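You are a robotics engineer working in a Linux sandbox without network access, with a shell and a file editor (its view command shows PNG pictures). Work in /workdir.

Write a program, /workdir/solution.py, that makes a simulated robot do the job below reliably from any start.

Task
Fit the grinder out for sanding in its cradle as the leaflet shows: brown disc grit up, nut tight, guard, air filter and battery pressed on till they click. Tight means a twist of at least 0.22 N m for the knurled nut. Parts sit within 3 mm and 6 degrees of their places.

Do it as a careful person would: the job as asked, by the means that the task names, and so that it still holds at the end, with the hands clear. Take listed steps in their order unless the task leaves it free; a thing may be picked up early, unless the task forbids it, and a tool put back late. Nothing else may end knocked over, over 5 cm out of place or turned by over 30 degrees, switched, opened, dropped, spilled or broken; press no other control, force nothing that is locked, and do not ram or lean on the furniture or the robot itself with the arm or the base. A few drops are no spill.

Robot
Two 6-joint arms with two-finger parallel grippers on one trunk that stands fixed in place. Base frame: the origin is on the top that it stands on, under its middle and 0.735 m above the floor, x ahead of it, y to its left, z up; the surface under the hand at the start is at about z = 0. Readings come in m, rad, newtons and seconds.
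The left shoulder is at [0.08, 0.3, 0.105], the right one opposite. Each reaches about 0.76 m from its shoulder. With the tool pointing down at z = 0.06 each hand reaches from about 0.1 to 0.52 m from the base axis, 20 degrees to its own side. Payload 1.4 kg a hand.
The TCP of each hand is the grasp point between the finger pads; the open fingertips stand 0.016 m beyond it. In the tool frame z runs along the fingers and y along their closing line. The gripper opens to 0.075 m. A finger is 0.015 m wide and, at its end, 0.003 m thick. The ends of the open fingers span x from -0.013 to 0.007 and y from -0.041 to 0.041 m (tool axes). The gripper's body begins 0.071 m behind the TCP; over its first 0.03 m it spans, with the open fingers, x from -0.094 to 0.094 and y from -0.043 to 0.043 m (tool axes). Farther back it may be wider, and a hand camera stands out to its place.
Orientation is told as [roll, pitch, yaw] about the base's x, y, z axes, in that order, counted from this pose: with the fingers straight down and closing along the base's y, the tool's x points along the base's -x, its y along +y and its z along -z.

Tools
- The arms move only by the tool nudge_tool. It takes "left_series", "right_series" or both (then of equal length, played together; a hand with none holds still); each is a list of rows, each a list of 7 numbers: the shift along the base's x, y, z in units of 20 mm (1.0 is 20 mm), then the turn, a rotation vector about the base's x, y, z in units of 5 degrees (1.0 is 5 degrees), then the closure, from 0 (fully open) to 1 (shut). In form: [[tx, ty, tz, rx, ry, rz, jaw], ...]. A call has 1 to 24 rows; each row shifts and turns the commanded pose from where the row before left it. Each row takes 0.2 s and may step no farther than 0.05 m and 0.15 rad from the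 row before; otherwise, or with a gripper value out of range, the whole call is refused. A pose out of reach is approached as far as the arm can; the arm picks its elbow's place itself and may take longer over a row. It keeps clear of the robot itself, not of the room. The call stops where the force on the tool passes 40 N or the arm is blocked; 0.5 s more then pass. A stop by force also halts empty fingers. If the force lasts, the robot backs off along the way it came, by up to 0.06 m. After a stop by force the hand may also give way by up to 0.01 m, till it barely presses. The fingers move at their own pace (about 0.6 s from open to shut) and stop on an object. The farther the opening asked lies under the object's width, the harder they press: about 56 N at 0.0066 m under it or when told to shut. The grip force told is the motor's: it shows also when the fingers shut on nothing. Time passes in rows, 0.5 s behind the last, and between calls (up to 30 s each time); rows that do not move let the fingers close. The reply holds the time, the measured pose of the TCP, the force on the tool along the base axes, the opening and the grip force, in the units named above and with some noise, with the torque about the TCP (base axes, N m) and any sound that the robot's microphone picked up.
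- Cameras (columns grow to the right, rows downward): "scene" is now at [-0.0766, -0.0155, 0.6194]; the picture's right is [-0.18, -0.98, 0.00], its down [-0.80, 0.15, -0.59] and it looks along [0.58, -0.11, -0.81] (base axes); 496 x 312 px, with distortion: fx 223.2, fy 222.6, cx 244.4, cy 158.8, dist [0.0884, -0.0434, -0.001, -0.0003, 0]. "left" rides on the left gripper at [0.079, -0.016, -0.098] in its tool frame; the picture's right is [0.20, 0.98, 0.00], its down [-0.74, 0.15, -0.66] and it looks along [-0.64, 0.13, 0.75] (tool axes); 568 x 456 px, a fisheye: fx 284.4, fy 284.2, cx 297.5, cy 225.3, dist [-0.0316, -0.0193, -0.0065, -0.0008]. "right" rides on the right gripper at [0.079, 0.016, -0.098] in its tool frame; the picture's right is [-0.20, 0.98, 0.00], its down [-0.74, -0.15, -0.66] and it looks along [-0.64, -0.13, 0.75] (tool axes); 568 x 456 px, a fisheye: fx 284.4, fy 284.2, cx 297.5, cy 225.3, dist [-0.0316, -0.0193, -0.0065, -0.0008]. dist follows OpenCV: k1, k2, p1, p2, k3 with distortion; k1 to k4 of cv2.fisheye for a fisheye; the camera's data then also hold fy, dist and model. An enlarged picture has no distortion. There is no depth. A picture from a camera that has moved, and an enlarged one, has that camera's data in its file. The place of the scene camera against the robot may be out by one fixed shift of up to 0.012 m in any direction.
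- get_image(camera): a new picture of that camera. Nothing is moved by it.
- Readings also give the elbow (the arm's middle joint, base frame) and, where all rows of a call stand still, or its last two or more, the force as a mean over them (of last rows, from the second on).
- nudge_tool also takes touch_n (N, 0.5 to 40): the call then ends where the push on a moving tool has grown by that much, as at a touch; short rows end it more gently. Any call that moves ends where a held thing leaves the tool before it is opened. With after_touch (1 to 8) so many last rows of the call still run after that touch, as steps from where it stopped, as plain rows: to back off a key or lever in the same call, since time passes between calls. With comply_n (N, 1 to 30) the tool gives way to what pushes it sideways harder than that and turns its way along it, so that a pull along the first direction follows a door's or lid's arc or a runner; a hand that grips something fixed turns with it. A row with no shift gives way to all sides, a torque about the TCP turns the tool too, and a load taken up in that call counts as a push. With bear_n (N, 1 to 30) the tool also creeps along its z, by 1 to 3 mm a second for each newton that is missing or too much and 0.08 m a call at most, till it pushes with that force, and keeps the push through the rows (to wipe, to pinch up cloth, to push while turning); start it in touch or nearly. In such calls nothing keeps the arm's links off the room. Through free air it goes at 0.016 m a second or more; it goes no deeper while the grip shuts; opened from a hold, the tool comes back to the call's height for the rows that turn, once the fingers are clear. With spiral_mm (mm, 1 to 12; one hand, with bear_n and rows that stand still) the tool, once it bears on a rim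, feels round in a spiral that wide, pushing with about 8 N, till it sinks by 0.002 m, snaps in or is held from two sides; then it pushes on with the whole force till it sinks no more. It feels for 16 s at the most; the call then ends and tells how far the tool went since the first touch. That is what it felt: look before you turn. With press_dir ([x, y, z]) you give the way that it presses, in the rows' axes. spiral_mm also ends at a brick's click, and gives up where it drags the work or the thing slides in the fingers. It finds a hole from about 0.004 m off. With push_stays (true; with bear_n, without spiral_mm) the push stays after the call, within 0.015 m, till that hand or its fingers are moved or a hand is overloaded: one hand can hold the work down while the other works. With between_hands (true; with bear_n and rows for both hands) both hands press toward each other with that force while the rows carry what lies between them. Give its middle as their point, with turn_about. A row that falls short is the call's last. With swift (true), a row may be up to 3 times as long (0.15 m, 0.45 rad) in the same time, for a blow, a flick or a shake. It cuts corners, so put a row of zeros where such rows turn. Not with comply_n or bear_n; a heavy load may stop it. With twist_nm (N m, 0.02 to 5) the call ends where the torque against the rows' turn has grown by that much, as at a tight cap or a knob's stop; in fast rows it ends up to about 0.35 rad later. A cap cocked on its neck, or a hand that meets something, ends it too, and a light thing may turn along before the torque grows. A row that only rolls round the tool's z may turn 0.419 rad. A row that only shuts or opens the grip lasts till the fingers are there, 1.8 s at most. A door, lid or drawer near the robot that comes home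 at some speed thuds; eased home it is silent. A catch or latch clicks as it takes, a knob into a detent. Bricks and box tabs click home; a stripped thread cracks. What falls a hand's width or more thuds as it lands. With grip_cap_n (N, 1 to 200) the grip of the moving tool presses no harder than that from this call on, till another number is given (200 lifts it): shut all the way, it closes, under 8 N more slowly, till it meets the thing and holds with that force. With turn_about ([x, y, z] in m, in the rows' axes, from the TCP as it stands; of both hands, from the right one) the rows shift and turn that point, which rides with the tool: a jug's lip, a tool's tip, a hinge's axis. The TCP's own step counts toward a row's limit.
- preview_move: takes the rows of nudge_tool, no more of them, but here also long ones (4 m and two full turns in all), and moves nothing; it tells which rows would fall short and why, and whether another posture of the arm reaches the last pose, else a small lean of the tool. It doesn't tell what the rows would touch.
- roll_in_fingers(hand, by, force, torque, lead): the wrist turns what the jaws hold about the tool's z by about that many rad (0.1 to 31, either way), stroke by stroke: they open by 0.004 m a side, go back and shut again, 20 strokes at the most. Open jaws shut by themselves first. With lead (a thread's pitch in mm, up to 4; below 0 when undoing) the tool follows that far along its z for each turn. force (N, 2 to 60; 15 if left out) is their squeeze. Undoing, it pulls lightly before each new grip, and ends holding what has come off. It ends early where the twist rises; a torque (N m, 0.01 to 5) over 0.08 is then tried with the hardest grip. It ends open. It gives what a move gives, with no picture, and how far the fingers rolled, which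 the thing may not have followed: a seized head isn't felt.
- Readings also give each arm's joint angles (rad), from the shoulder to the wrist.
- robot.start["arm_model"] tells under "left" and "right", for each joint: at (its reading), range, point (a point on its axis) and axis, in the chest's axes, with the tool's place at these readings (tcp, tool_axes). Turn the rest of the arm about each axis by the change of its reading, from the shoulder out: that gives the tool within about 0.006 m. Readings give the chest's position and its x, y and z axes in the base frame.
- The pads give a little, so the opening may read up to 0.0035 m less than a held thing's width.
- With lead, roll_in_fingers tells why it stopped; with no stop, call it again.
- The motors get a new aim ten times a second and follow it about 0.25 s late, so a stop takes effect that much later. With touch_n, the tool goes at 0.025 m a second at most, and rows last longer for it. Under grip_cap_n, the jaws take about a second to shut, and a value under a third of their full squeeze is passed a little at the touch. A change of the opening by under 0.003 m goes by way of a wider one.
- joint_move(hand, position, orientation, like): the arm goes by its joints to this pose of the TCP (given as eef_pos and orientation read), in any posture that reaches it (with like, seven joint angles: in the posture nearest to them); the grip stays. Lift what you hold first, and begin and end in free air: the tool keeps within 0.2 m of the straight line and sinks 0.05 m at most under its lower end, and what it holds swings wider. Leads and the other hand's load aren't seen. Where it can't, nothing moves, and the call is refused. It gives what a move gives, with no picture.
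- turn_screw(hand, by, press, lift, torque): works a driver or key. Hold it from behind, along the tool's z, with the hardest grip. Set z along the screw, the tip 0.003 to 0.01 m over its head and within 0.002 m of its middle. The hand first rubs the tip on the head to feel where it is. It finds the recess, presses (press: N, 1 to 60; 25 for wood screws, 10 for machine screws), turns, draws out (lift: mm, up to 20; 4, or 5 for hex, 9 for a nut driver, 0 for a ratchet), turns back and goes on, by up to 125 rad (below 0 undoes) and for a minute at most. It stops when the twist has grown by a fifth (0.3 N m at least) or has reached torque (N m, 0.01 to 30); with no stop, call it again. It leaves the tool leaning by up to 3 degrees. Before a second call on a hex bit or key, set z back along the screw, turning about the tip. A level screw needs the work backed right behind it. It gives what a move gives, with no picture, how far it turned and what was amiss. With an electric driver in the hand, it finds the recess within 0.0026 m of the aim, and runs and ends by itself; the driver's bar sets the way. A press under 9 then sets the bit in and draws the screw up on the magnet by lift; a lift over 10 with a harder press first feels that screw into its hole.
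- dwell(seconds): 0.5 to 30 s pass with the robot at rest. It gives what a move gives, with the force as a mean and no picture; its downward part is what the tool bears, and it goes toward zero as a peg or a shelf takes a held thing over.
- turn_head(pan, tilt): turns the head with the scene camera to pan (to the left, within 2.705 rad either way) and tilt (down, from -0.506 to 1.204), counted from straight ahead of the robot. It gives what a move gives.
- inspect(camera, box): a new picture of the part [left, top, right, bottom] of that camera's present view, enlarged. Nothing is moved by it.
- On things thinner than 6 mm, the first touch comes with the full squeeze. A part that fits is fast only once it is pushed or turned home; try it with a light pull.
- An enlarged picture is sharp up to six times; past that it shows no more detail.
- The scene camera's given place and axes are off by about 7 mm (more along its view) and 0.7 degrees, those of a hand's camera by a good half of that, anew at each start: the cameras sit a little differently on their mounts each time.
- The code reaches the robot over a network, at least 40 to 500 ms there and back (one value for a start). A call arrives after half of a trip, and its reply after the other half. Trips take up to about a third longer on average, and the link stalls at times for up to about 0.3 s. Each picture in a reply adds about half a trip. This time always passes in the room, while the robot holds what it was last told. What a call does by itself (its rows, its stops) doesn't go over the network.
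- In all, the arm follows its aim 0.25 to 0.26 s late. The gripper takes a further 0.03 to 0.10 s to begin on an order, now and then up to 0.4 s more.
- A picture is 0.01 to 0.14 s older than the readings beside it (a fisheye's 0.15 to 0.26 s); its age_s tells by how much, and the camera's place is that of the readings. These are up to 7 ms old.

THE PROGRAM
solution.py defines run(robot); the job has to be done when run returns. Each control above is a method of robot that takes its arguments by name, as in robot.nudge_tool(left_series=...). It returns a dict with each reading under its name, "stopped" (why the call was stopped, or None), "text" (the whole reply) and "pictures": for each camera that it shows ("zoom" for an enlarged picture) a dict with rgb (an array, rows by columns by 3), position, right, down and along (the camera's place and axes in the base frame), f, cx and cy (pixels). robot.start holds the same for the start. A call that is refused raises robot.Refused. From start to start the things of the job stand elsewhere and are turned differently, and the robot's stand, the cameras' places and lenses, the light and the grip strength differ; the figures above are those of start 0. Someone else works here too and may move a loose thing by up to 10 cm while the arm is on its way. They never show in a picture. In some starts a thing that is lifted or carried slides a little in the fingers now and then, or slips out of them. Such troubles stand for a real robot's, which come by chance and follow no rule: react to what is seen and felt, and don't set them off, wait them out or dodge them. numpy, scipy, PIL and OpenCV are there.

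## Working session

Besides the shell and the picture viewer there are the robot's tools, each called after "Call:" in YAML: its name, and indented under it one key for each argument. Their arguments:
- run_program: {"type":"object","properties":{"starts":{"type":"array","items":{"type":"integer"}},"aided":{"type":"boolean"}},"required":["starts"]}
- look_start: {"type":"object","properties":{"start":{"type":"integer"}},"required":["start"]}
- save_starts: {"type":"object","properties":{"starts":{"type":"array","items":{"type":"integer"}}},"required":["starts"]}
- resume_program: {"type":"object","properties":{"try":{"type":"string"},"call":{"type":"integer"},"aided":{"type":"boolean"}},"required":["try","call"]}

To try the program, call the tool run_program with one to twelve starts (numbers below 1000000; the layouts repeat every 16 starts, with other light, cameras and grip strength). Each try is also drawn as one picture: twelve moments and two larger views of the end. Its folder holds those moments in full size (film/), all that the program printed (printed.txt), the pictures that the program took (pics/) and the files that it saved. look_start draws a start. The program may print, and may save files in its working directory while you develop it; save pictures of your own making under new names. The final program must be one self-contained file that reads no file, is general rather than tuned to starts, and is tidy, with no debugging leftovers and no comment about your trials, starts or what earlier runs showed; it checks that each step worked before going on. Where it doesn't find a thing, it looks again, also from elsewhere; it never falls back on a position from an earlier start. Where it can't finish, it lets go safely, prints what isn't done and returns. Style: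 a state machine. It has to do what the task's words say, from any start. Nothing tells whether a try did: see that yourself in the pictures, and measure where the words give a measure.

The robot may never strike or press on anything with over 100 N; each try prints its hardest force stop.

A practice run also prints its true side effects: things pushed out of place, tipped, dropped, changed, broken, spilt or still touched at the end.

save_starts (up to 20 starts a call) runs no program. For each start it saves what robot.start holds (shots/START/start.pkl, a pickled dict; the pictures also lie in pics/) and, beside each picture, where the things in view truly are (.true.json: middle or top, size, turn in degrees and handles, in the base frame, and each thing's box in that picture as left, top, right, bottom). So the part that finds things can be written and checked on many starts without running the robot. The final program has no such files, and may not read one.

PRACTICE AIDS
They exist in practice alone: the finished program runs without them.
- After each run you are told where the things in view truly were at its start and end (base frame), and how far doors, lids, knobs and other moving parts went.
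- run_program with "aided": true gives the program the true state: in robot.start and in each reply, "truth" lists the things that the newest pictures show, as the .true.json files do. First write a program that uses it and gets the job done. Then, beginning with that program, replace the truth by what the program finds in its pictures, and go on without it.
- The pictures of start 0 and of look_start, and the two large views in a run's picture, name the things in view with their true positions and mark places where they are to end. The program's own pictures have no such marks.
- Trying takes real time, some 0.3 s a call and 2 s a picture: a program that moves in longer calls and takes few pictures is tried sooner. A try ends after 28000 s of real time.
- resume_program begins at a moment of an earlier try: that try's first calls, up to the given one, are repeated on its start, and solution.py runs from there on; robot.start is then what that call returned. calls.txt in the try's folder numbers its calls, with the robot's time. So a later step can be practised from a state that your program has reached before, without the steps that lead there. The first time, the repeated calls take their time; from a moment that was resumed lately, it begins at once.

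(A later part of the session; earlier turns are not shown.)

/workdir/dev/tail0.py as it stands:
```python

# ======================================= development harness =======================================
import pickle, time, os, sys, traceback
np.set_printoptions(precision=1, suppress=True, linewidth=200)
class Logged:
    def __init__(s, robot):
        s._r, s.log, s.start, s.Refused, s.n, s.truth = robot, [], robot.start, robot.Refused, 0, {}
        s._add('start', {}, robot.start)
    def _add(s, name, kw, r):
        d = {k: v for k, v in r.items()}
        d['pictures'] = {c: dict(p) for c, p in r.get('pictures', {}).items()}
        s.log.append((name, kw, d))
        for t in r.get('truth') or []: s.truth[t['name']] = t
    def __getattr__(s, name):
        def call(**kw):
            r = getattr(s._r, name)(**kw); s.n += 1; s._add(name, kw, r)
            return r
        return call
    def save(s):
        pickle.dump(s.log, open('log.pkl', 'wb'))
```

```bash
cd /workdir; wc -l src/*.py; cat src/90_job.py
```

```text
    99 src/00_geometry.py
    79 src/10_kinematics.py
   365 src/20_shapes.py
   188 src/30_vision.py
   173 src/40_world.py
   161 src/50_planner.py
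   155 src/60_arms.py
   255 src/70_eyes.py
   270 src/80_parts.py
   460 src/90_job.py
  2205 total
# ---------------------------------------------------------------------------------------------------------------------
# The job
# ---------------------------------------------------------------------------------------------------------------------

# How far a thing may have been shifted since it was last seen, from the least on.
AT_REST = (spread((0.1, 0.1, 0.01), (0.01, 0.01, 0.1)), spread((6, 6, 0.1), (0.1, 0.1, 6)))
IN_CRADLE = (spread(0.05, 0.03), spread((3, 1, 0.7), (1.5, 0.3, 0.5)))
IN_FINGERS = (spread((0.1, 0.03, 0.1), (0.05, 0.2, 0.05)), spread((4, 0.5, 4), (2, 8, 2)))
ON_SEAT = (spread((0.5, 0.5, 2), 1.5), spread((2, 2, 7), 5))

MOST_SETBACKS, MOST_SHIFTS = 8, 5
DRAG_PUSH, MOST_PUSH = 3, 20
LIGHT_GRIP, FULL_GRIP = 10, 200
NUT_PITCH, MOST_NUT_TURNS = 0.0014, 9
JOINTS_TWIST, SEATED_TWIST, TIGHT_TWIST = 0.2, 0.25, 0.45


class Job:
    """A state machine: each state is a method that returns the next one."""

    def __init__(self, robot):
        self.world = World()
        self.arms, self.eyes = Arms(robot, self.world), Eyes(robot, self.world)
        self.planner = Planner(self.world)
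        self.chooser = Chooser(self.world, self.planner)
        self.to_do = list(PARTS)
        self.side, self.take, self.tried, self.spin = "left", None, [], np.eye(4)
        self.shifts = self.setbacks = self.attempts = 0
        self.stroke, self.turns, self.free_twists = None, 0, [JOINTS_TWIST]

    def run(self):
        state = self.survey
        while state:
            try:
                state = state()
            except Setback as setback:
                state = self.recover(setback)

    def recover(self, setback):
        print(f"Setback: {setback}.")
        self.setbacks += 1
        return self.take_stock if self.setbacks <= MOST_SETBACKS else self.give_up

    @property
    def name(self):
        return self.to_do[0]

    @property
    def part(self):
        return PARTS[self.name]

    @property
    def holder(self):
        """What the part moves with: a hand, the grinder, or nothing."""
        return self.world.parent[self.name] if self.name in self.world.shapes else None

    # Getting about and looking

    def try_travel(self, side, goal, opening=None):
        """Takes an arm to these joint angles, once the other is out of its way; tells whether there was a clear way."""
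        if side != self.side:
            self.park()
            self.side = side
        self.arms.renew_aim(side)
        way = self.planner.route(side, goal, max(self.world.gap[side], opening or 0))
        if way is not None and self.arms.follow(side, way[1:], opening=opening):
            raise Setback("the arm was stopped on its way")
        return way is not None

    def travel(self, side, goal, opening=None):
        if not self.try_travel(side, goal, opening):
            raise Setback("no clear way was found")

    def park(self):
        if np.abs(self.world.true_joints(self.side) - PARK).max() > 0.15:
            self.travel(self.side, PARK)

    def draw_back(self, wider=(0,)):
        """Opens the hand and draws it back, by the opening and the way that leave the most room."""
        world, side = self.world, self.side
        here, obstacles = world.pose(side), self.planner.obstacles()
        ways = [np.array([near_as_can(side, shift(*unit(share * EZ - here[:3, 2]) * k) @ here) for k in (0.008, 0.016, 0.027, 0.04)])
                for share in (0, 0.5, 2, 100)]
        way, opening = max(product(ways, np.minimum(world.gap[side] + np.array(wider), FULL_GAP)), key=lambda pair: (
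            self.planner.clearance(side, *pair, obstacles, close=True).clip(max=AMPLE_CLEARANCE).mean()))
        if any(wider):
            self.arms.jaws(side, opening)
        self.arms.follow(side, way, SLOW, free=False)

    def let_go(self):
        self.draw_back((0.005, 0.009, 0.014))

    def look_from_near(self, points):
        """Brings a hand's camera to where it shows the most of these points; tells whether there is such a place."""
        return any(self.try_travel(side, joints, FULL_GAP) for side, joints in self.eyes.viewpoints(self.planner, points)[:6])

    def look_about(self, picture):
        """Learns from all the standing things that a picture shows."""
        for name in ("grinder", "cradle", *list(KINDS)[1:]):
            if name in self.world.shapes and not self.world.parent[name]:
                if self.eyes.share_in_view(picture.camera, self.eyes.points_of(name), (name,)) > 0.35:
                    self.world.observe(picture, name, GOOD_FIT)

    def hunt(self, names):
        """Looks at the unseen parts of the table, by the scene camera and then by hand, till these things are found."""
        def missing():
            return [name for name in names if name not in self.world.shapes]

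        self.park()
        picture = self.eyes.scene_survey()
        if picture:
            self.eyes.search(picture, missing())
        for _ in range(5):
            if missing() and self.look_from_near(TABLE[self.eyes.unseen] + 0.005 * EZ):
                picture = self.eyes.whole(self.side)
                self.look_about(picture)
                self.eyes.search(picture, missing())
        return not missing()

    def look_at_rest(self, picture, needed):
        if self.world.track(picture, self.name, AT_REST, needed).quality < needed:
            self.eyes.lose(self.name)
            raise Setback(f"the {self.part.title} is no longer where it was")
        if self.chooser.take_ease(self.name, self.world.pose(self.name), [self.take]) < 0.6 * self.take.ease - 0.02:
            raise Setback(f"the {self.part.title} has less room than it seemed")

    # The part in the hand

    def is_gripped(self):
        width = self.take.grip.width
        return self.world.gap[self.side] > max(width - 0.006, 0.6 * width - 0.001)

    def is_seen_in_hand(self, picture, upsets=IN_FINGERS):
        rates = adjoint(inverse(self.world.value[self.name]))
        return self.world.track(picture, self.name, [rates @ upset @ rates.T for upset in upsets]).quality >= FAIR_FIT

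    def is_held(self):
        return self.is_gripped() and self.is_seen_in_hand(self.eyes.close_up(self.side, self.eyes.points_of(self.name)))

    def check_hold(self):
        if not self.is_held():
            raise Setback(f"the {self.part.title} is not in the hand")

    def points_at_seat(self):
        around = np.array(lattice((-0.03, 0.03), (-0.03, 0.03), (0.09, 0.13)))
        return np.vstack([self.eyes.points_of(self.name), carry(self.world.pose("grinder") @ self.part.at(0), around)])

    def look_at_seat(self, *cameras):
        """Measures the held part against the grinder. A hand sees its disc edge-on, so the scene camera has the say."""
        seen, flat = False, KINDS[self.name].level
        for camera in ((self.side, "scene") if flat else cameras) if self.is_gripped() else ():
            picture = self.eyes.close_up(camera, self.points_at_seat())
            self.world.track(picture, "grinder", IN_CRADLE)
            seen |= self.is_seen_in_hand(picture, IN_FINGERS[:1] if flat and camera in SIDES else IN_FINGERS)
        if not seen:
            raise Setback(f"the {self.part.title} is not in the hand")

    def tool_over_seat(self, height):
        place = self.world.pose("grinder") @ self.part.at(height) @ self.spin @ turn(1, self.part.lean)
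        return place @ inverse(self.world.value[self.name])

    def on_grinder(self):
        return self.world.relative(self.name, "grinder")[0]

    def off_seat(self):
        """The part's place against its seat, in the grinder's axes."""
        return self.on_grinder()[:3, 3] - self.part.seat

    def height(self):
        return self.on_grinder()[2, 3]

    def lower(self, height, enough):
        """Lowers the part to a height, and circles there till it has got under enough; tells whether it has."""
        for radius in (0, 0.002, 0.0035):
            goal = self.tool_over_seat(height)
            circling = [shift(*radius * way) @ goal for way in (*circle(12), 0 * EZ) if radius]
            way = [*self.arms.straight(self.side, self.world.pose(self.side), goal), *(joint_angles(self.side, T) for T in circling)]
            self.arms.follow(self.side, way, SLOW, free=False)
            self.look_at_seat(self.side, "scene")
            if self.height() < enough and norm(self.off_seat()[:2]) < self.part.play:
                return True
        return False

    def is_on_seat(self, camera, height):
        """Looks whether the part that was let go lies level at this height of its seat."""
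        world, name = self.world, self.name
        world.put(name, self.part.at(height) @ self.spin, spread(0.3, 0.5), "grinder")
        picture = self.eyes.close_up(camera, self.points_at_seat())
        world.track(picture, "grinder", IN_CRADLE)
        if world.track(picture, name, ON_SEAT).quality < FAIR_FIT:
            return None
        off = inverse(self.part.at(height) @ self.spin) @ self.on_grinder()
        return norm(off[:3, 3]) < 0.003 and lean_of(off) < 6 * DEG

    def check_seat(self, height):
        self.park()
        sits = self.is_on_seat("scene", height)
        if not sits and self.look_from_near(self.eyes.points_of(self.name)):
            sits = self.is_on_seat(self.side, height)
        if sits is None:
            self.eyes.lose(self.name)
        if not sits:
            raise Setback(f"the {self.part.title} does not sit in its place")

    # The nut on the spindle

    def tools_at_nut(self, above=0.0):
        return self.world.pose("grinder") @ shift(z=NUT_GRIP_HEIGHT + above) @ self.stroke

    def pinch_nut(self):
        self.arms.jaws(self.side, 0.0)
        if not self.is_gripped():
            raise Setback("the nut is not between the fingers")

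    def turn_hand(self, tools, pace=SWINGING, **options):
        return self.arms.follow(self.side, joint_angles(self.side, tools), pace, **options)

    def twist(self):
        """The reading of the twist about the spindle; it includes the joints' friction."""
        lever = self.world.pose(self.side)[:3, 3] - self.world.pose("nut")[:3, 3]
        return self.arms.reply[self.side + "_wrist_torque"][2] + np.cross(lever, self.arms.reply[self.side + "_force"])[2]

    def swing_back(self, step=-1):
        self.arms.jaws(self.side, self.take.grip.opening)
        if self.turn_hand(self.tools_at_nut()[step::-1]):
            raise Setback("the hand was stopped at the nut")

    # The states

    def survey(self):
        for side in SIDES:
            self.eyes.mount_hand_camera(side, self.arms.reply)
        for side in SIDES:
            self.arms.follow(side, [np.r_[self.world.joints[side][0], PARK[1:]], PARK])
        self.eyes.mount_scene_camera()
        self.hunt(KINDS)
        return self.find

    def find(self):
        for name in ("grinder", self.name):
            if name not in self.world.shapes and not self.hunt([name]):
                self.eyes.unseen = WORK_AREA.copy()
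                raise Setback(f"the {name} was not found")
        return self.approach

    def approach(self):
        world, name = self.world, self.name
        takes = self.chooser.best_takes(name, self.shifts < 2 and not KINDS[name].level, self.tried)
        for take in [take for take in takes if take.direct or self.shifts < MOST_SHIFTS][:12]:
            lookout = near_as_can(take.side, shift(z=0.02) @ take.tool(world.pose(name), HOVER))
            if self.try_travel(take.side, lookout, take.grip.opening):
                self.take = take
                break
        else:
            self.eyes.lose(name)
            raise Setback(f"the {self.part.title} cannot be gripped where it lies")
        picture = self.eyes.whole(self.side)
        self.look_about(picture)
        self.look_at_rest(picture, GOOD_FIT)
        return self.close_in

    def close_in(self):
        world, name, side, take = self.world, self.name, self.side, self.take
        self.tried.append(take)
        self.arms.follow(side, joint_angles(side, np.array([take.tool(world.pose(name), back) for back in (0.05, 0.028)])), STEADY)
        self.look_at_rest(self.eyes.close_up(side, self.eyes.points_of(name)), FAIR_FIT)
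        way = np.array([take.tool(world.pose(name), back) for back in (0.026, 0.018, 0.009, 0 if KINDS[name].level else -0.003)])
        self.arms.home_in(side, way[0], way[1, :3, 3] - way[0, :3, 3])
        if self.arms.follow(side, joint_angles(side, way[1:]), SLOW, free=False):
            raise Setback("the hand was stopped on its way in")
        return self.grasp if take.slide is None else self.drag

    def drag(self):
        world, name, take = self.world, self.name, self.take
        self.shifts, self.tried = self.shifts + 1, []
        way = joint_angles(self.side, np.array(take.way_on(world.pose(name))))
        self.arms.follow(self.side, way, SLOW, free=False, push=DRAG_PUSH)
        world.value[name] = shift(*take.slide[-1, :3]) @ world.value[name]
        world.loosen(name, spread((4, 4, 0), 0))
        self.arms.glide(self.side, shift(z=0.01) @ world.pose(self.side), SLOW, free=False)
        self.draw_back()
        return self.approach

    def grasp(self):
        world, arms, name, side, held = self.world, self.arms, self.name, self.side, self.take.grip.held
        if KINDS[name].level:
            arms.jaws(side, 0.0, grip_cap_n=LIGHT_GRIP)
            arms.glide(side, shift(z=0.03) @ world.pose(side), SLOW, free=False)
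        arms.jaws(side, 0.0, grip_cap_n=FULL_GRIP)
        world.put(name, inverse(held), adjoint(held) @ spread((3, 0.7, 3), (1.5, 4, 1.5)) @ adjoint(held).T, side)
        if not self.is_gripped():
            raise Setback(f"the fingers missed the {self.part.title}")
        self.attempts = 0
        return self.lift

    def lift(self):
        world, side = self.world, self.side
        here = world.pose(side)
        ways = [np.array([near_as_can(side, shift(*way * k) @ here) for k in (0.02, 0.035, HOVER)]) for way in (EZ, -here[:3, 2])]
        obstacles, load = self.planner.obstacles(), self.planner.load(side)
        way = max(ways, key=lambda Q: min(0.01, self.planner.clearance(side, Q, world.gap[side], obstacles, load).min()))
        self.arms.follow(side, way, STEADY)
        self.check_hold()
        return self.carry if self.take.direct else self.set_aside

    def set_aside(self):
        world, name, side = self.world, self.name, self.side
        self.shifts, self.tried = self.shifts + 1, []
        place = self.chooser.resting_place(name, side, inverse(world.value[name]), world.gap[side])
        if place is None:
            raise Setback(f"there is no room to put the {self.part.title} down")
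        self.travel(side, joint_angles(side, shift(z=0.03) @ place @ inverse(world.value[name])))
        self.check_hold()
        self.arms.glide(side, shift(z=-0.003) @ place @ inverse(world.value[name]), SLOW, free=False)
        world.attach(name, None)
        self.let_go()
        world.loosen(name, spread(2, 2))
        world.rest(name, place)
        self.arms.follow(side, [near_as_can(side, shift(z=0.02) @ world.pose(side))], STEADY)
        return self.approach if self.setbacks <= MOST_SETBACKS else self.give_up

    def carry(self):
        world, name, side, part = self.world, self.name, self.side, self.part
        self.attempts += 1
        eases = self.chooser.seat_ease(name, side, inverse(world.value[name]), world.gap[side])
        if (eases.max() <= 0 or self.attempts > 3) and not KINDS[name].level:
            return self.set_aside
        if eases.max() <= 0:
            raise Setback(f"the {part.title} cannot be fitted as it is held")
        self.spin = spins_of(name)[np.argmax(eases + 0.1 * (np.roll(eases, 1) + np.roll(eases, -1)))]
        self.travel(side, near_as_can(side, self.tool_over_seat(part.clear + 0.025)))
        self.look_at_seat("scene", side)
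        return self.align

    def align(self):
        side, height = self.side, self.part.entry + 0.005
        self.arms.clicks = 0
        self.arms.glide(side, self.tool_over_seat(height + 0.009), SLOW)
        self.look_at_seat(side, "scene")
        for _ in range(4):
            self.arms.settle(side, self.tool_over_seat(height))
            if norm(self.off_seat()[:2]) < 0.8 * MM:
                break
        self.look_at_seat(side)
        return self.insert

    def insert(self):
        part = self.part
        if not self.lower(max(part.entry - 0.01, part.release - 0.002), max(part.entry - 0.0033, part.release + 0.002)):
            if self.height() > part.entry - 0.0005 or norm(self.off_seat()[:2]) > 0.0015:
                raise Setback(f"the {part.title} does not go on")
        if self.height() > part.release + 0.003 and not self.lower(part.release, part.release + 0.006):
            raise Setback(f"the {part.title} jams")
        return self.press if part.clicks and not self.arms.clicks else self.release

    def press(self):
        """Pushes ever harder till the part clicks. If none is heard, a light pull tells whether it is fast."""
        arms, side = self.arms, self.side
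        aim, force = arms.aim[side], 0
        point = (self.world.pose(side)[:3, 3] + 2 * self.world.pose(self.name)[:3, 3]) / 3
        while not arms.clicks and force < MOST_PUSH:
            arms.bear(side, aim, point, force + np.array([1, 2, 3, 3]))
            force += 3
        arms.bear(side, aim, point, np.linspace(force, 0, 5))
        if not arms.clicks:
            arms.glide(side, shift(z=0.02) @ self.world.pose(side), SLOW, free=False)
            self.look_at_seat(side, "scene")
            if self.off_seat()[2] > 0.002:
                raise Setback(f"the {self.part.title} did not click")
            arms.glide(side, self.world.pose(side), SLOW, free=False)
        return self.release

    def release(self):
        self.world.attach(self.name, "grinder")
        self.let_go()
        return self.reach_nut if self.name == "nut" else self.verify

    def reach_nut(self):
        world = self.world
        side, grip, angles = self.chooser.stroke()
        self.take, self.stroke = replace(self.take, side=side, grip=grip), turn(2, angles) @ grip.tool
        self.travel(side, near_as_can(side, self.tools_at_nut(0.03)[0]), grip.opening)
        for above in (0.03, 0.012):
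            self.arms.follow(side, [near_as_can(side, self.tools_at_nut(above)[0])], SLOW)
            if self.is_on_seat(side, np.clip(self.height(), self.part.seat[2], self.part.release)) is None:
                self.eyes.lose("nut")
                raise Setback("the nut is not on the spindle")
        self.arms.home_in(side, self.tools_at_nut()[0])
        return self.tighten if self.height() < self.part.seat[2] + 0.003 else self.screw

    def screw(self):
        """One stroke; the twist cuts it short once the nut is seated."""
        self.pinch_nut()
        if self.turn_hand(self.tools_at_nut(), free=False, twist_nm=SEATED_TWIST):
            self.let_go()
            return self.reach_nut
        self.free_twists.append(self.twist())
        self.swing_back()
        turned = (len(self.stroke) - 1) * STROKE_STEP / 360
        self.turns += turned
        self.world.value["nut"] = self.part.at(max(self.height() - NUT_PITCH * turned, self.part.seat[2]))
        if self.turns > MOST_NUT_TURNS:
            self.turns = 0
            raise Setback("the nut does not run down")
        return self.screw

    def tighten(self):
        """Step by step, till the twist has grown well past what is asked."""
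        self.pinch_nut()
        for step, tool in enumerate(self.tools_at_nut()[1:]):
            if self.turn_hand(tool[None], SLOW, free=False):
                raise Setback("the fingers slipped off the nut")
            twist = self.twist() - np.median(self.free_twists)
            if twist > TIGHT_TWIST:
                self.let_go()
                return self.verify
            if step > 3 and twist < TIGHT_TWIST / 3:
                break
        self.swing_back(step)
        return self.screw

    def verify(self):
        self.check_seat(self.part.seat[2])
        shapes, seat = self.world.shapes, self.part.at(self.part.seat[2]) @ turn(2, yaw_of(self.on_grinder()))
        shapes["grinder"] = shapes["grinder"].with_part(shapes.pop(self.name), seat)
        self.to_do.pop(0)
        self.shifts, self.setbacks, self.tried = 0, 0, []
        return self.find if self.to_do else self.finish

    def take_stock(self):
        """After a setback: finds out whether the hand still has the part, and gets it clear."""
        world, side = self.world, self.side
        if self.holder == side and self.is_held():
            rise = self.part.clear + 0.02 - self.height() if norm(self.off_seat()[:2]) < 0.02 else 0.02
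            self.arms.follow(side, [near_as_can(side, shift(z=z) @ world.pose(side)) for z in np.linspace(0, max(rise, 0.01), 6)[1:]], STEADY)
            return self.carry if self.take.direct else self.set_aside
        if self.holder == side:
            self.eyes.lose(self.name)
        if self.planner.clearance(side, world.true_joints(side)[None], world.gap[side], self.planner.obstacles()) < ROUTE_CLEARANCE:
            self.let_go()
        return self.reach_nut if self.name == "nut" and self.holder == "grinder" else self.find

    def finish(self):
        self.park()
        print("The grinder is fitted out for sanding.")

    def give_up(self):
        """Puts down what the hand holds, draws the arm back and tells what is left."""
        if self.holder in SIDES and self.setbacks == MOST_SETBACKS + 1 and self.is_gripped():
            self.setbacks += 1
            return self.set_aside
        with suppress(Setback):
            if self.holder not in SIDES:
                self.let_go()
            self.park()
        print("Not done: " + ", ".join(PARTS[name].title for name in self.to_do) + ".")


def run(robot):
    Job(robot).run()
```

```bash
cd /workdir; cat src/80_parts.py; cat go.py; cat build.sh; ls dev
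```

```text
# ---------------------------------------------------------------------------------------------------------------------
# The parts: how they can be held, where they belong, and the choice among the holds
# ---------------------------------------------------------------------------------------------------------------------

SPINDLE_TOP = 0.164
HOVER = 0.055
TILTS = (-30, -15, 0, 10, 18, 25, 32, 39, 46)
GOOD_TAKE = 0.3
HOOK_DEPTH = 0.003
AMPLE_SPACE = 0.055
NUT_GRIP_HEIGHT = 0.1595
STROKE_STEP, STROKE_STEPS = 5, 36


@dataclass
class Grip:
    """The tool's pose in a thing's frame as the jaws begin to close (tool) and once it is lifted (held)."""
    tool: np.ndarray
    held: np.ndarray
    width: float
    opening: float
    cost: float


def side_grip(at, heading, tilt, width, opening, cost=0.0):
    """Upright fingers whose lowest corners flank the point at; mm and degrees."""
    t = tilt * DEG
    behind, above = 1.5 + 0.13 * tilt, 16 * np.cos(t) + 5.5 * abs(np.sin(t))
    tool = shift(*np.array(at) * MM) @ turn(2, heading * DEG) @ shift(-behind * MM, 0, above * MM) @ pointing(0, t)
    return Grip(tool, tool, width * MM, opening * MM, cost + abs(tilt - 25) / 400)


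def ring_grips(width):
    return [side_grip((0, 0, 0), 0, tilt, width, width + 16) for tilt in TILTS]


def hooks(top):
    """Shut fingers with a corner of their tips in a ring's hole."""
    grips = []
    for tilt, lean in product(range(-42, 55, 6), range(-20, 21, 10)):
        tool = shift(z=top * MM - HOOK_DEPTH) @ turn(2, 0.3 * lean * DEG) @ turn(0, lean * DEG) @ side_grip((0, 0, 0), 0, tilt, 0, 0).tool
        grips.append(Grip(tool, tool, 0, 0, 0.15 * (abs(tilt) < 18) + abs(lean) / 200))
    return grips


def guard_grips():
    return [side_grip(57 * circle(1, at, at)[0] + 32 * EZ, at + across, tilt, 2, 24)
            for at, across, tilt in product(range(-72, 73, 18), (-90, 90), TILTS[2:])]


def battery_grips():
    return ([side_grip((4, 0, 74), heading, tilt, 62.6, 75) for heading, tilt in product((0, 180), TILTS)]
            + [side_grip((5.5, 0, 83), heading, tilt, 44.1, 58, 0.1) for heading, tilt in product((-90, 90), TILTS)])


def rim_grips(height, thickness):
    """One finger over a disc's rim and one under it. Near the table the hand has to dip, and the disc dips with it."""
    grips = []
    for dip, slant, roll in product((0, 16, 24, 32, 40, 48), range(-60, 61, 15), (-90, 90)):
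        pinch = shift(-0.042, 0, height * MM) @ turn(2, slant * DEG)
        tool, held = (pinch @ pointing(0, (90 - angle) * DEG, roll * DEG) @ shift(z=-0.009) for angle in (dip, 0))
        grips.append(Grip(tool, held, thickness * MM, (thickness + 16 + dip * 0.4) * MM, dip / 80))
    return grips


@dataclass
class Part:
    """seat: its place on the grinder. entry, release: the heights there at which it first touches and is let go.
    It is fitted with one of the grips; spare grips and hooks only serve to carry or drag it to a better place."""
    title: str
    seat: tuple
    entry: float
    release: float
    grips: list
    spare_grips: list = ()
    hooks: list = ()
    clicks: bool = False
    lean: float = 0.0
    play: float = 0.005

    def at(self, height):
        return shift(*self.seat[:2], height)

    @property
    def clear(self):
        """The height from which on it can move sideways."""
        return self.entry if self.seat[0] else SPINDLE_TOP


PARTS = {
    "guard": Part("guard", (0, 0, 0.1049), 0.1217, 0.105, guard_grips(), clicks=True),
    "flange": Part("steel flange", (0, 0, 0.1258), SPINDLE_TOP, 0.128, ring_grips(38), hooks=hooks(7.6)),
    "pad": Part("backing pad", (0, 0, 0.1338), SPINDLE_TOP, 0.135, rim_grips(14, 7.5)),
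    "disc": Part("brown disc", (0, 0, 0.1519), SPINDLE_TOP, 0.158, rim_grips(0.5, 1), lean=7 * DEG),
    "nut": Part("knurled nut", (0, 0, 0.153), SPINDLE_TOP, 0.161, ring_grips(40), hooks=hooks(14), play=0.002),
    "filter": Part("air filter", (0.152, 0, 0.0583), 0.0987, 0.059, [side_grip((0, 0, 25), 0, t, 56.8, 75) for t in TILTS],
                   [side_grip((0, 0, 34), 90, t, 41.8, 60, 0.1) for t in TILTS], clicks=True),
    "battery": Part("battery", (0.2404, 0, 0.028), 0.0981, 0.029, battery_grips(), clicks=True),
}


@dataclass
class Take:
    """A hand's way to a thing: the grip, with the thing's frame spun by one of its symmetries, and the way in."""
    side: str
    grip: Grip
    spin: np.ndarray
    way: np.ndarray
    score: float
    direct: bool
    ease: float = 0.0
    slide: np.ndarray = None

    def tool(self, T, back=0.0):
        return T @ self.spin @ shift(*-back * self.way) @ self.grip.tool

    def is_like(self, take):
        return take.side == self.side and norm(to_twist(inverse(take.tool(np.eye(4))) @ self.tool(np.eye(4)))[3:]) < 20 * DEG

    def way_in(self, T):
        return [self.tool(T, back * HOVER) for back in (0, 0.25, 0.55, 1)]

    def way_on(self, T):
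        return [] if self.slide is None else [self.slid(T, k) for k in range(1, len(self.slide))]

    def slid(self, T, k):
        """The tool at a step of a drag; each step is a twist about the hole."""
        hole = shift(*T[:2, 3], HOOK_DEPTH)
        return hole @ from_twist(self.slide[k]) @ inverse(hole) @ self.tool(T)


def spins_of(name):
    count = KINDS[name].symmetry or 24
    return turn(2, np.arange(count) * 2 * np.pi / count)


def raised(heights):
    return np.array([shift(z=height) for height in heights])


def freed(width):
    return min(width + 0.005, FULL_GAP)


def room_at(points, obstacles):
    return np.min([shape.distance(carry(inverse(T), points), 1.0) for shape, T in obstacles], 0)


class Chooser:
    def __init__(self, world, planner):
        self.world, self.planner, self.random = world, planner, np.random.default_rng(0)

    @staticmethod
    def stretch(side, T):
        """An arm that reaches far is a less exact one."""
        return max(0.0, norm(T[:2, 3] - base_of(side)[:2]) - 0.42)

    def put_ease(self, name, side, held, width, places, heights):
        """For each of the places, how easily this hold lowers the part through the heights and lets go at the first."""
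        poses = raised(heights) @ places[:, None] @ held
        tools = np.concatenate([poses[:, :1], poses, poses[:, :1] @ shift(z=-0.03)], 1)
        gaps = [freed(width), *[width] * len(heights), freed(width)]
        return self.planner.ease(side, tools, gaps, self.planner.obstacles((name,)))

    def seat_ease(self, name, side, held, width):
        """The same for each spin of the part on its seat."""
        part = PARTS[name]
        places = self.world.pose("grinder") @ part.at(0) @ spins_of(name) @ turn(1, part.lean)
        return self.put_ease(name, side, held, width, places, (part.release, (part.release + part.clear) / 2, part.clear + 0.008))

    def seating_grips(self, name):
        """The sides and grips with which the part can be fitted, and how easily."""
        holds = {grip.held.tobytes(): grip for grip in PARTS[name].grips}
        ease = {(side, key): self.seat_ease(name, side, grip.held, grip.width).max()
                for side in SIDES for key, grip in holds.items()}
        options = [(side, grip, ease[side, grip.held.tobytes()]) for side in SIDES for grip in PARTS[name].grips]
        return [option for option in options if option[2] > 0.05]

    def take_ease(self, name, T, takes):
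        """How easily one hand goes through each of these takes of the part at pose T."""
        obstacles = self.planner.obstacles((name,)) + [(KINDS[name].shape, T)] * bool(takes[0].grip.opening)
        tools = np.array([take.way_in(T) + take.way_on(T) for take in takes])
        return self.planner.ease(takes[0].side, tools, [[take.grip.opening] for take in takes], obstacles)

    def takes(self, name, T, options, direct):
        """The ways to take the part from pose T with these sides and grips, the best first."""
        takes = []
        for side in SIDES:
            some = [Take(side, grip, spin, way, score, direct) for hand, grip, score in options if hand == side
                    for spin in spins_of(name) for way in (grip.tool[:3, 2], -EZ)[:1 if KINDS[name].level else 2]]
            for take, ease in zip(some, self.take_ease(name, T, some) if some else ()):
                if ease > 0:
                    score = min(ease, take.score) + 0.1 * (ease + take.score) - take.grip.cost - self.stretch(side, T)
                    takes.append(replace(take, score=score, ease=ease))
        return sorted(takes, key=lambda take: -take.score)

    def drags(self, name):
        """Ways to draw a ring along the table to where there is more room. They grow step by step, and the best go on."""
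        T, obstacles, random = self.world.pose(name), self.planner.obstacles((name,)), self.random
        column = T[:3, 3] + np.outer((0.005, 0.04, 0.065, 0.09), EZ)
        least, drags = min(room_at(column, obstacles)[0], 0.023) - 0.002, []
        hooked = self.takes(name, T, [(side, hook, 1) for side in SIDES for hook in PARTS[name].hooks], False)
        front = [replace(take, slide=np.zeros((2, 6))) for take in hooked[:60]]
        while front and len(front[0].slide) < 22:
            grown, cells, odds = [], {}, np.exp([4 * take.score for take in front])
            for take in random.choice(front, 400, p=odds / odds.sum()):
                step = take.slide[-1] - take.slide[-2] + random.normal(0, (0.003, 0.003, 0, 0.02, 0.02, 0.025))
                step = np.r_[0.009 * unit(step[:3]), 0.8 * step[3:]]
                grown.append(replace(take, slide=np.vstack([take.slide, take.slide[-1] + step])))
            for side in SIDES:
                some = [take for take in grown if take.side == side]
                if not some:
                    continue
                ends, tools = np.array([take.slide[-1] for take in some]), np.array([take.slid(T, -1) for take in some])
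                rooms, eases = room_at(column + ends[:, None, :3], obstacles), self.planner.ease(side, tools[:, None], 0, obstacles)
                for take, end, room, ease in zip(some, ends, rooms, eases):
                    if ease > 0 and room[0] > least and norm(end[3:]) < 0.45:
                        take.score, take.ease = min(take.score, ease - take.grip.cost) - 0.02 * (1 - ease), min(take.ease, ease)
                        cells.setdefault((side, *(end[:2] // 0.015)), []).append((take.score + 0.3 * ease, take))
                        if room.min() > 0.8 * AMPLE_SPACE:
                            cost = max(0, 1 - room.min() / AMPLE_SPACE) + norm(end[:2]) + norm(end[3:]) / 5
                            drags.append(replace(take, score=take.score + 0.1 * (ease - 1) - cost))
            front = [take for cell in cells.values() for _, take in sorted(cell, key=lambda pair: -pair[0])[:3]]
        return sorted(drags, key=lambda take: -take.score)[:12]

    def best_takes(self, name, may_shift, tried):
        """Ways that lead straight to the seat; where those are poor, ways to move the part to a better place first.
        What is like a way that was tried before ranks lower."""
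        part, T = PARTS[name], self.world.pose(name)
        takes = self.takes(name, T, self.seating_grips(name), True)
        if not takes or (takes[0].score < GOOD_TAKE and may_shift):
            takes += self.takes(name, T, [(side, grip, 0.6) for side in SIDES for grip in (*part.grips, *part.spare_grips)], False)
        if part.hooks and (not takes or (max(take.score for take in takes) < GOOD_TAKE and may_shift)):
            takes += self.drags(name)
        return sorted(takes, key=lambda take: 0.12 * sum(map(take.is_like, tried)) - take.score - 0.1 * take.direct)

    def stroke(self):
        """The side, the grip and the falling angles about the spindle that give the nut its longest easy turn."""
        angles, obstacles, options = -np.arange(0, 720, STROKE_STEP) * DEG, self.planner.obstacles(("nut",)), []
        places = self.world.pose("grinder") @ turn(2, angles[:len(angles) // 2, None]) @ raised((NUT_GRIP_HEIGHT, SPINDLE_TOP))
        for side, grip in product(SIDES, PARTS["nut"].grips):
            easy = np.tile(self.planner.ease(side, places @ grip.tool, grip.opening, obstacles) > 0.2, 2)
            for run in np.split(np.arange(len(easy)), np.flatnonzero(~easy)):
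                run = run[1:STROKE_STEPS]
                options.append((len(run) / STROKE_STEPS - 4 * grip.cost - 2 * self.stretch(side, places[0, 0]), side, grip, run))
        _, side, grip, run = max((option for option in options if len(option[3]) > 8), key=lambda option: option[0])
        return side, grip, angles[run]

    def resting_place(self, name, side, held, width):
        """A free place on the table to which this hold can bring the part, and from which it is easy to fit."""
        shape, obstacles = KINDS[name].shape, self.planner.obstacles((name,))
        spots = np.array(lattice(np.arange(0.14, 0.46, 0.04), np.arange(-0.4, 0.25, 0.04), [0.02]))
        room = room_at(spots, obstacles) - norm(shape.skin[:, :2], axis=1).max()
        appeal = np.minimum(room, 0.09) - 0.15 * norm(spots[:, :2] - (0.26, -0.12), axis=1)
        options, best = sorted(self.seating_grips(name), key=lambda option: option[1].cost - option[2])[:24], (-9, None)
        spots, appeal = spots[room > 0.02], appeal[room > 0.02]
        for _ in range(min(5, len(spots))):
            spot = spots[appeal.argmax()]
            appeal -= 0.05 * (norm(spots - spot, axis=1) < 0.09)
            places = shift(*spot[:2]) @ turn(2, np.arange(0, 360, 20) * DEG)
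            eases = self.put_ease(name, side, held, width, places, (0, 0.025, HOVER))
            for k in np.argsort(-eases)[:len(places) if KINDS[name].symmetry else 1]:
                if eases[k] > max(best[0], 0):
                    takes = self.takes(name, places[k], options, True)
                    best = max(best, (min(eases[k], takes[0].score if takes else -1), places[k]), key=lambda pair: pair[0])
            if best[0] > 0.7:
                break
        return best[1]


#!/usr/bin/env python3
"""go.py [-r run call] [-c 'python code appended'] [-f file]: builds the development solution.py"""
import sys,glob,base64,subprocess
a=sys.argv[1:]; extra=''
while a:
    if a[0]=='-r':
        d=glob.glob(f'/workdir/runs/{a[1]}*')[0]; f=f'{d}/cp/{int(a[2]):03d}.gz'; extra+=f"\nDEV['resume']={base64.b64encode(open(f,'rb').read())!r}\n"; print(d); a=a[3:]
    elif a[0]=='-c': extra+='\n'+a[1]+'\n'; a=a[2:]
    elif a[0]=='-f': extra+='\n'+open(a[1]).read(); a=a[2:]
open('/tmp/extra.py','w').write(extra); subprocess.run('/workdir/build.sh dev/tail0.py dev/tail.py /tmp/extra.py',shell=True)
#!/bin/sh
# usage: build.sh [extra dev files appended]
cd /workdir; cat src/*.py "$@" > solution.py; python3 -m py_compile solution.py
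C.py
D.py
J.py
L.py
armfit.py
ba.py
d.py
dim.json
e1.py
e2.py
e3.py
e4.py
e5.py
f.py
fingerfit.py
fit.py
h.py
kin.py
kin0.py
lib0.py
lib1.py
models.py
off.py
replay.py
shape.py
st46.pkl
tail.py
tail0.py
top.py
x1.py
```

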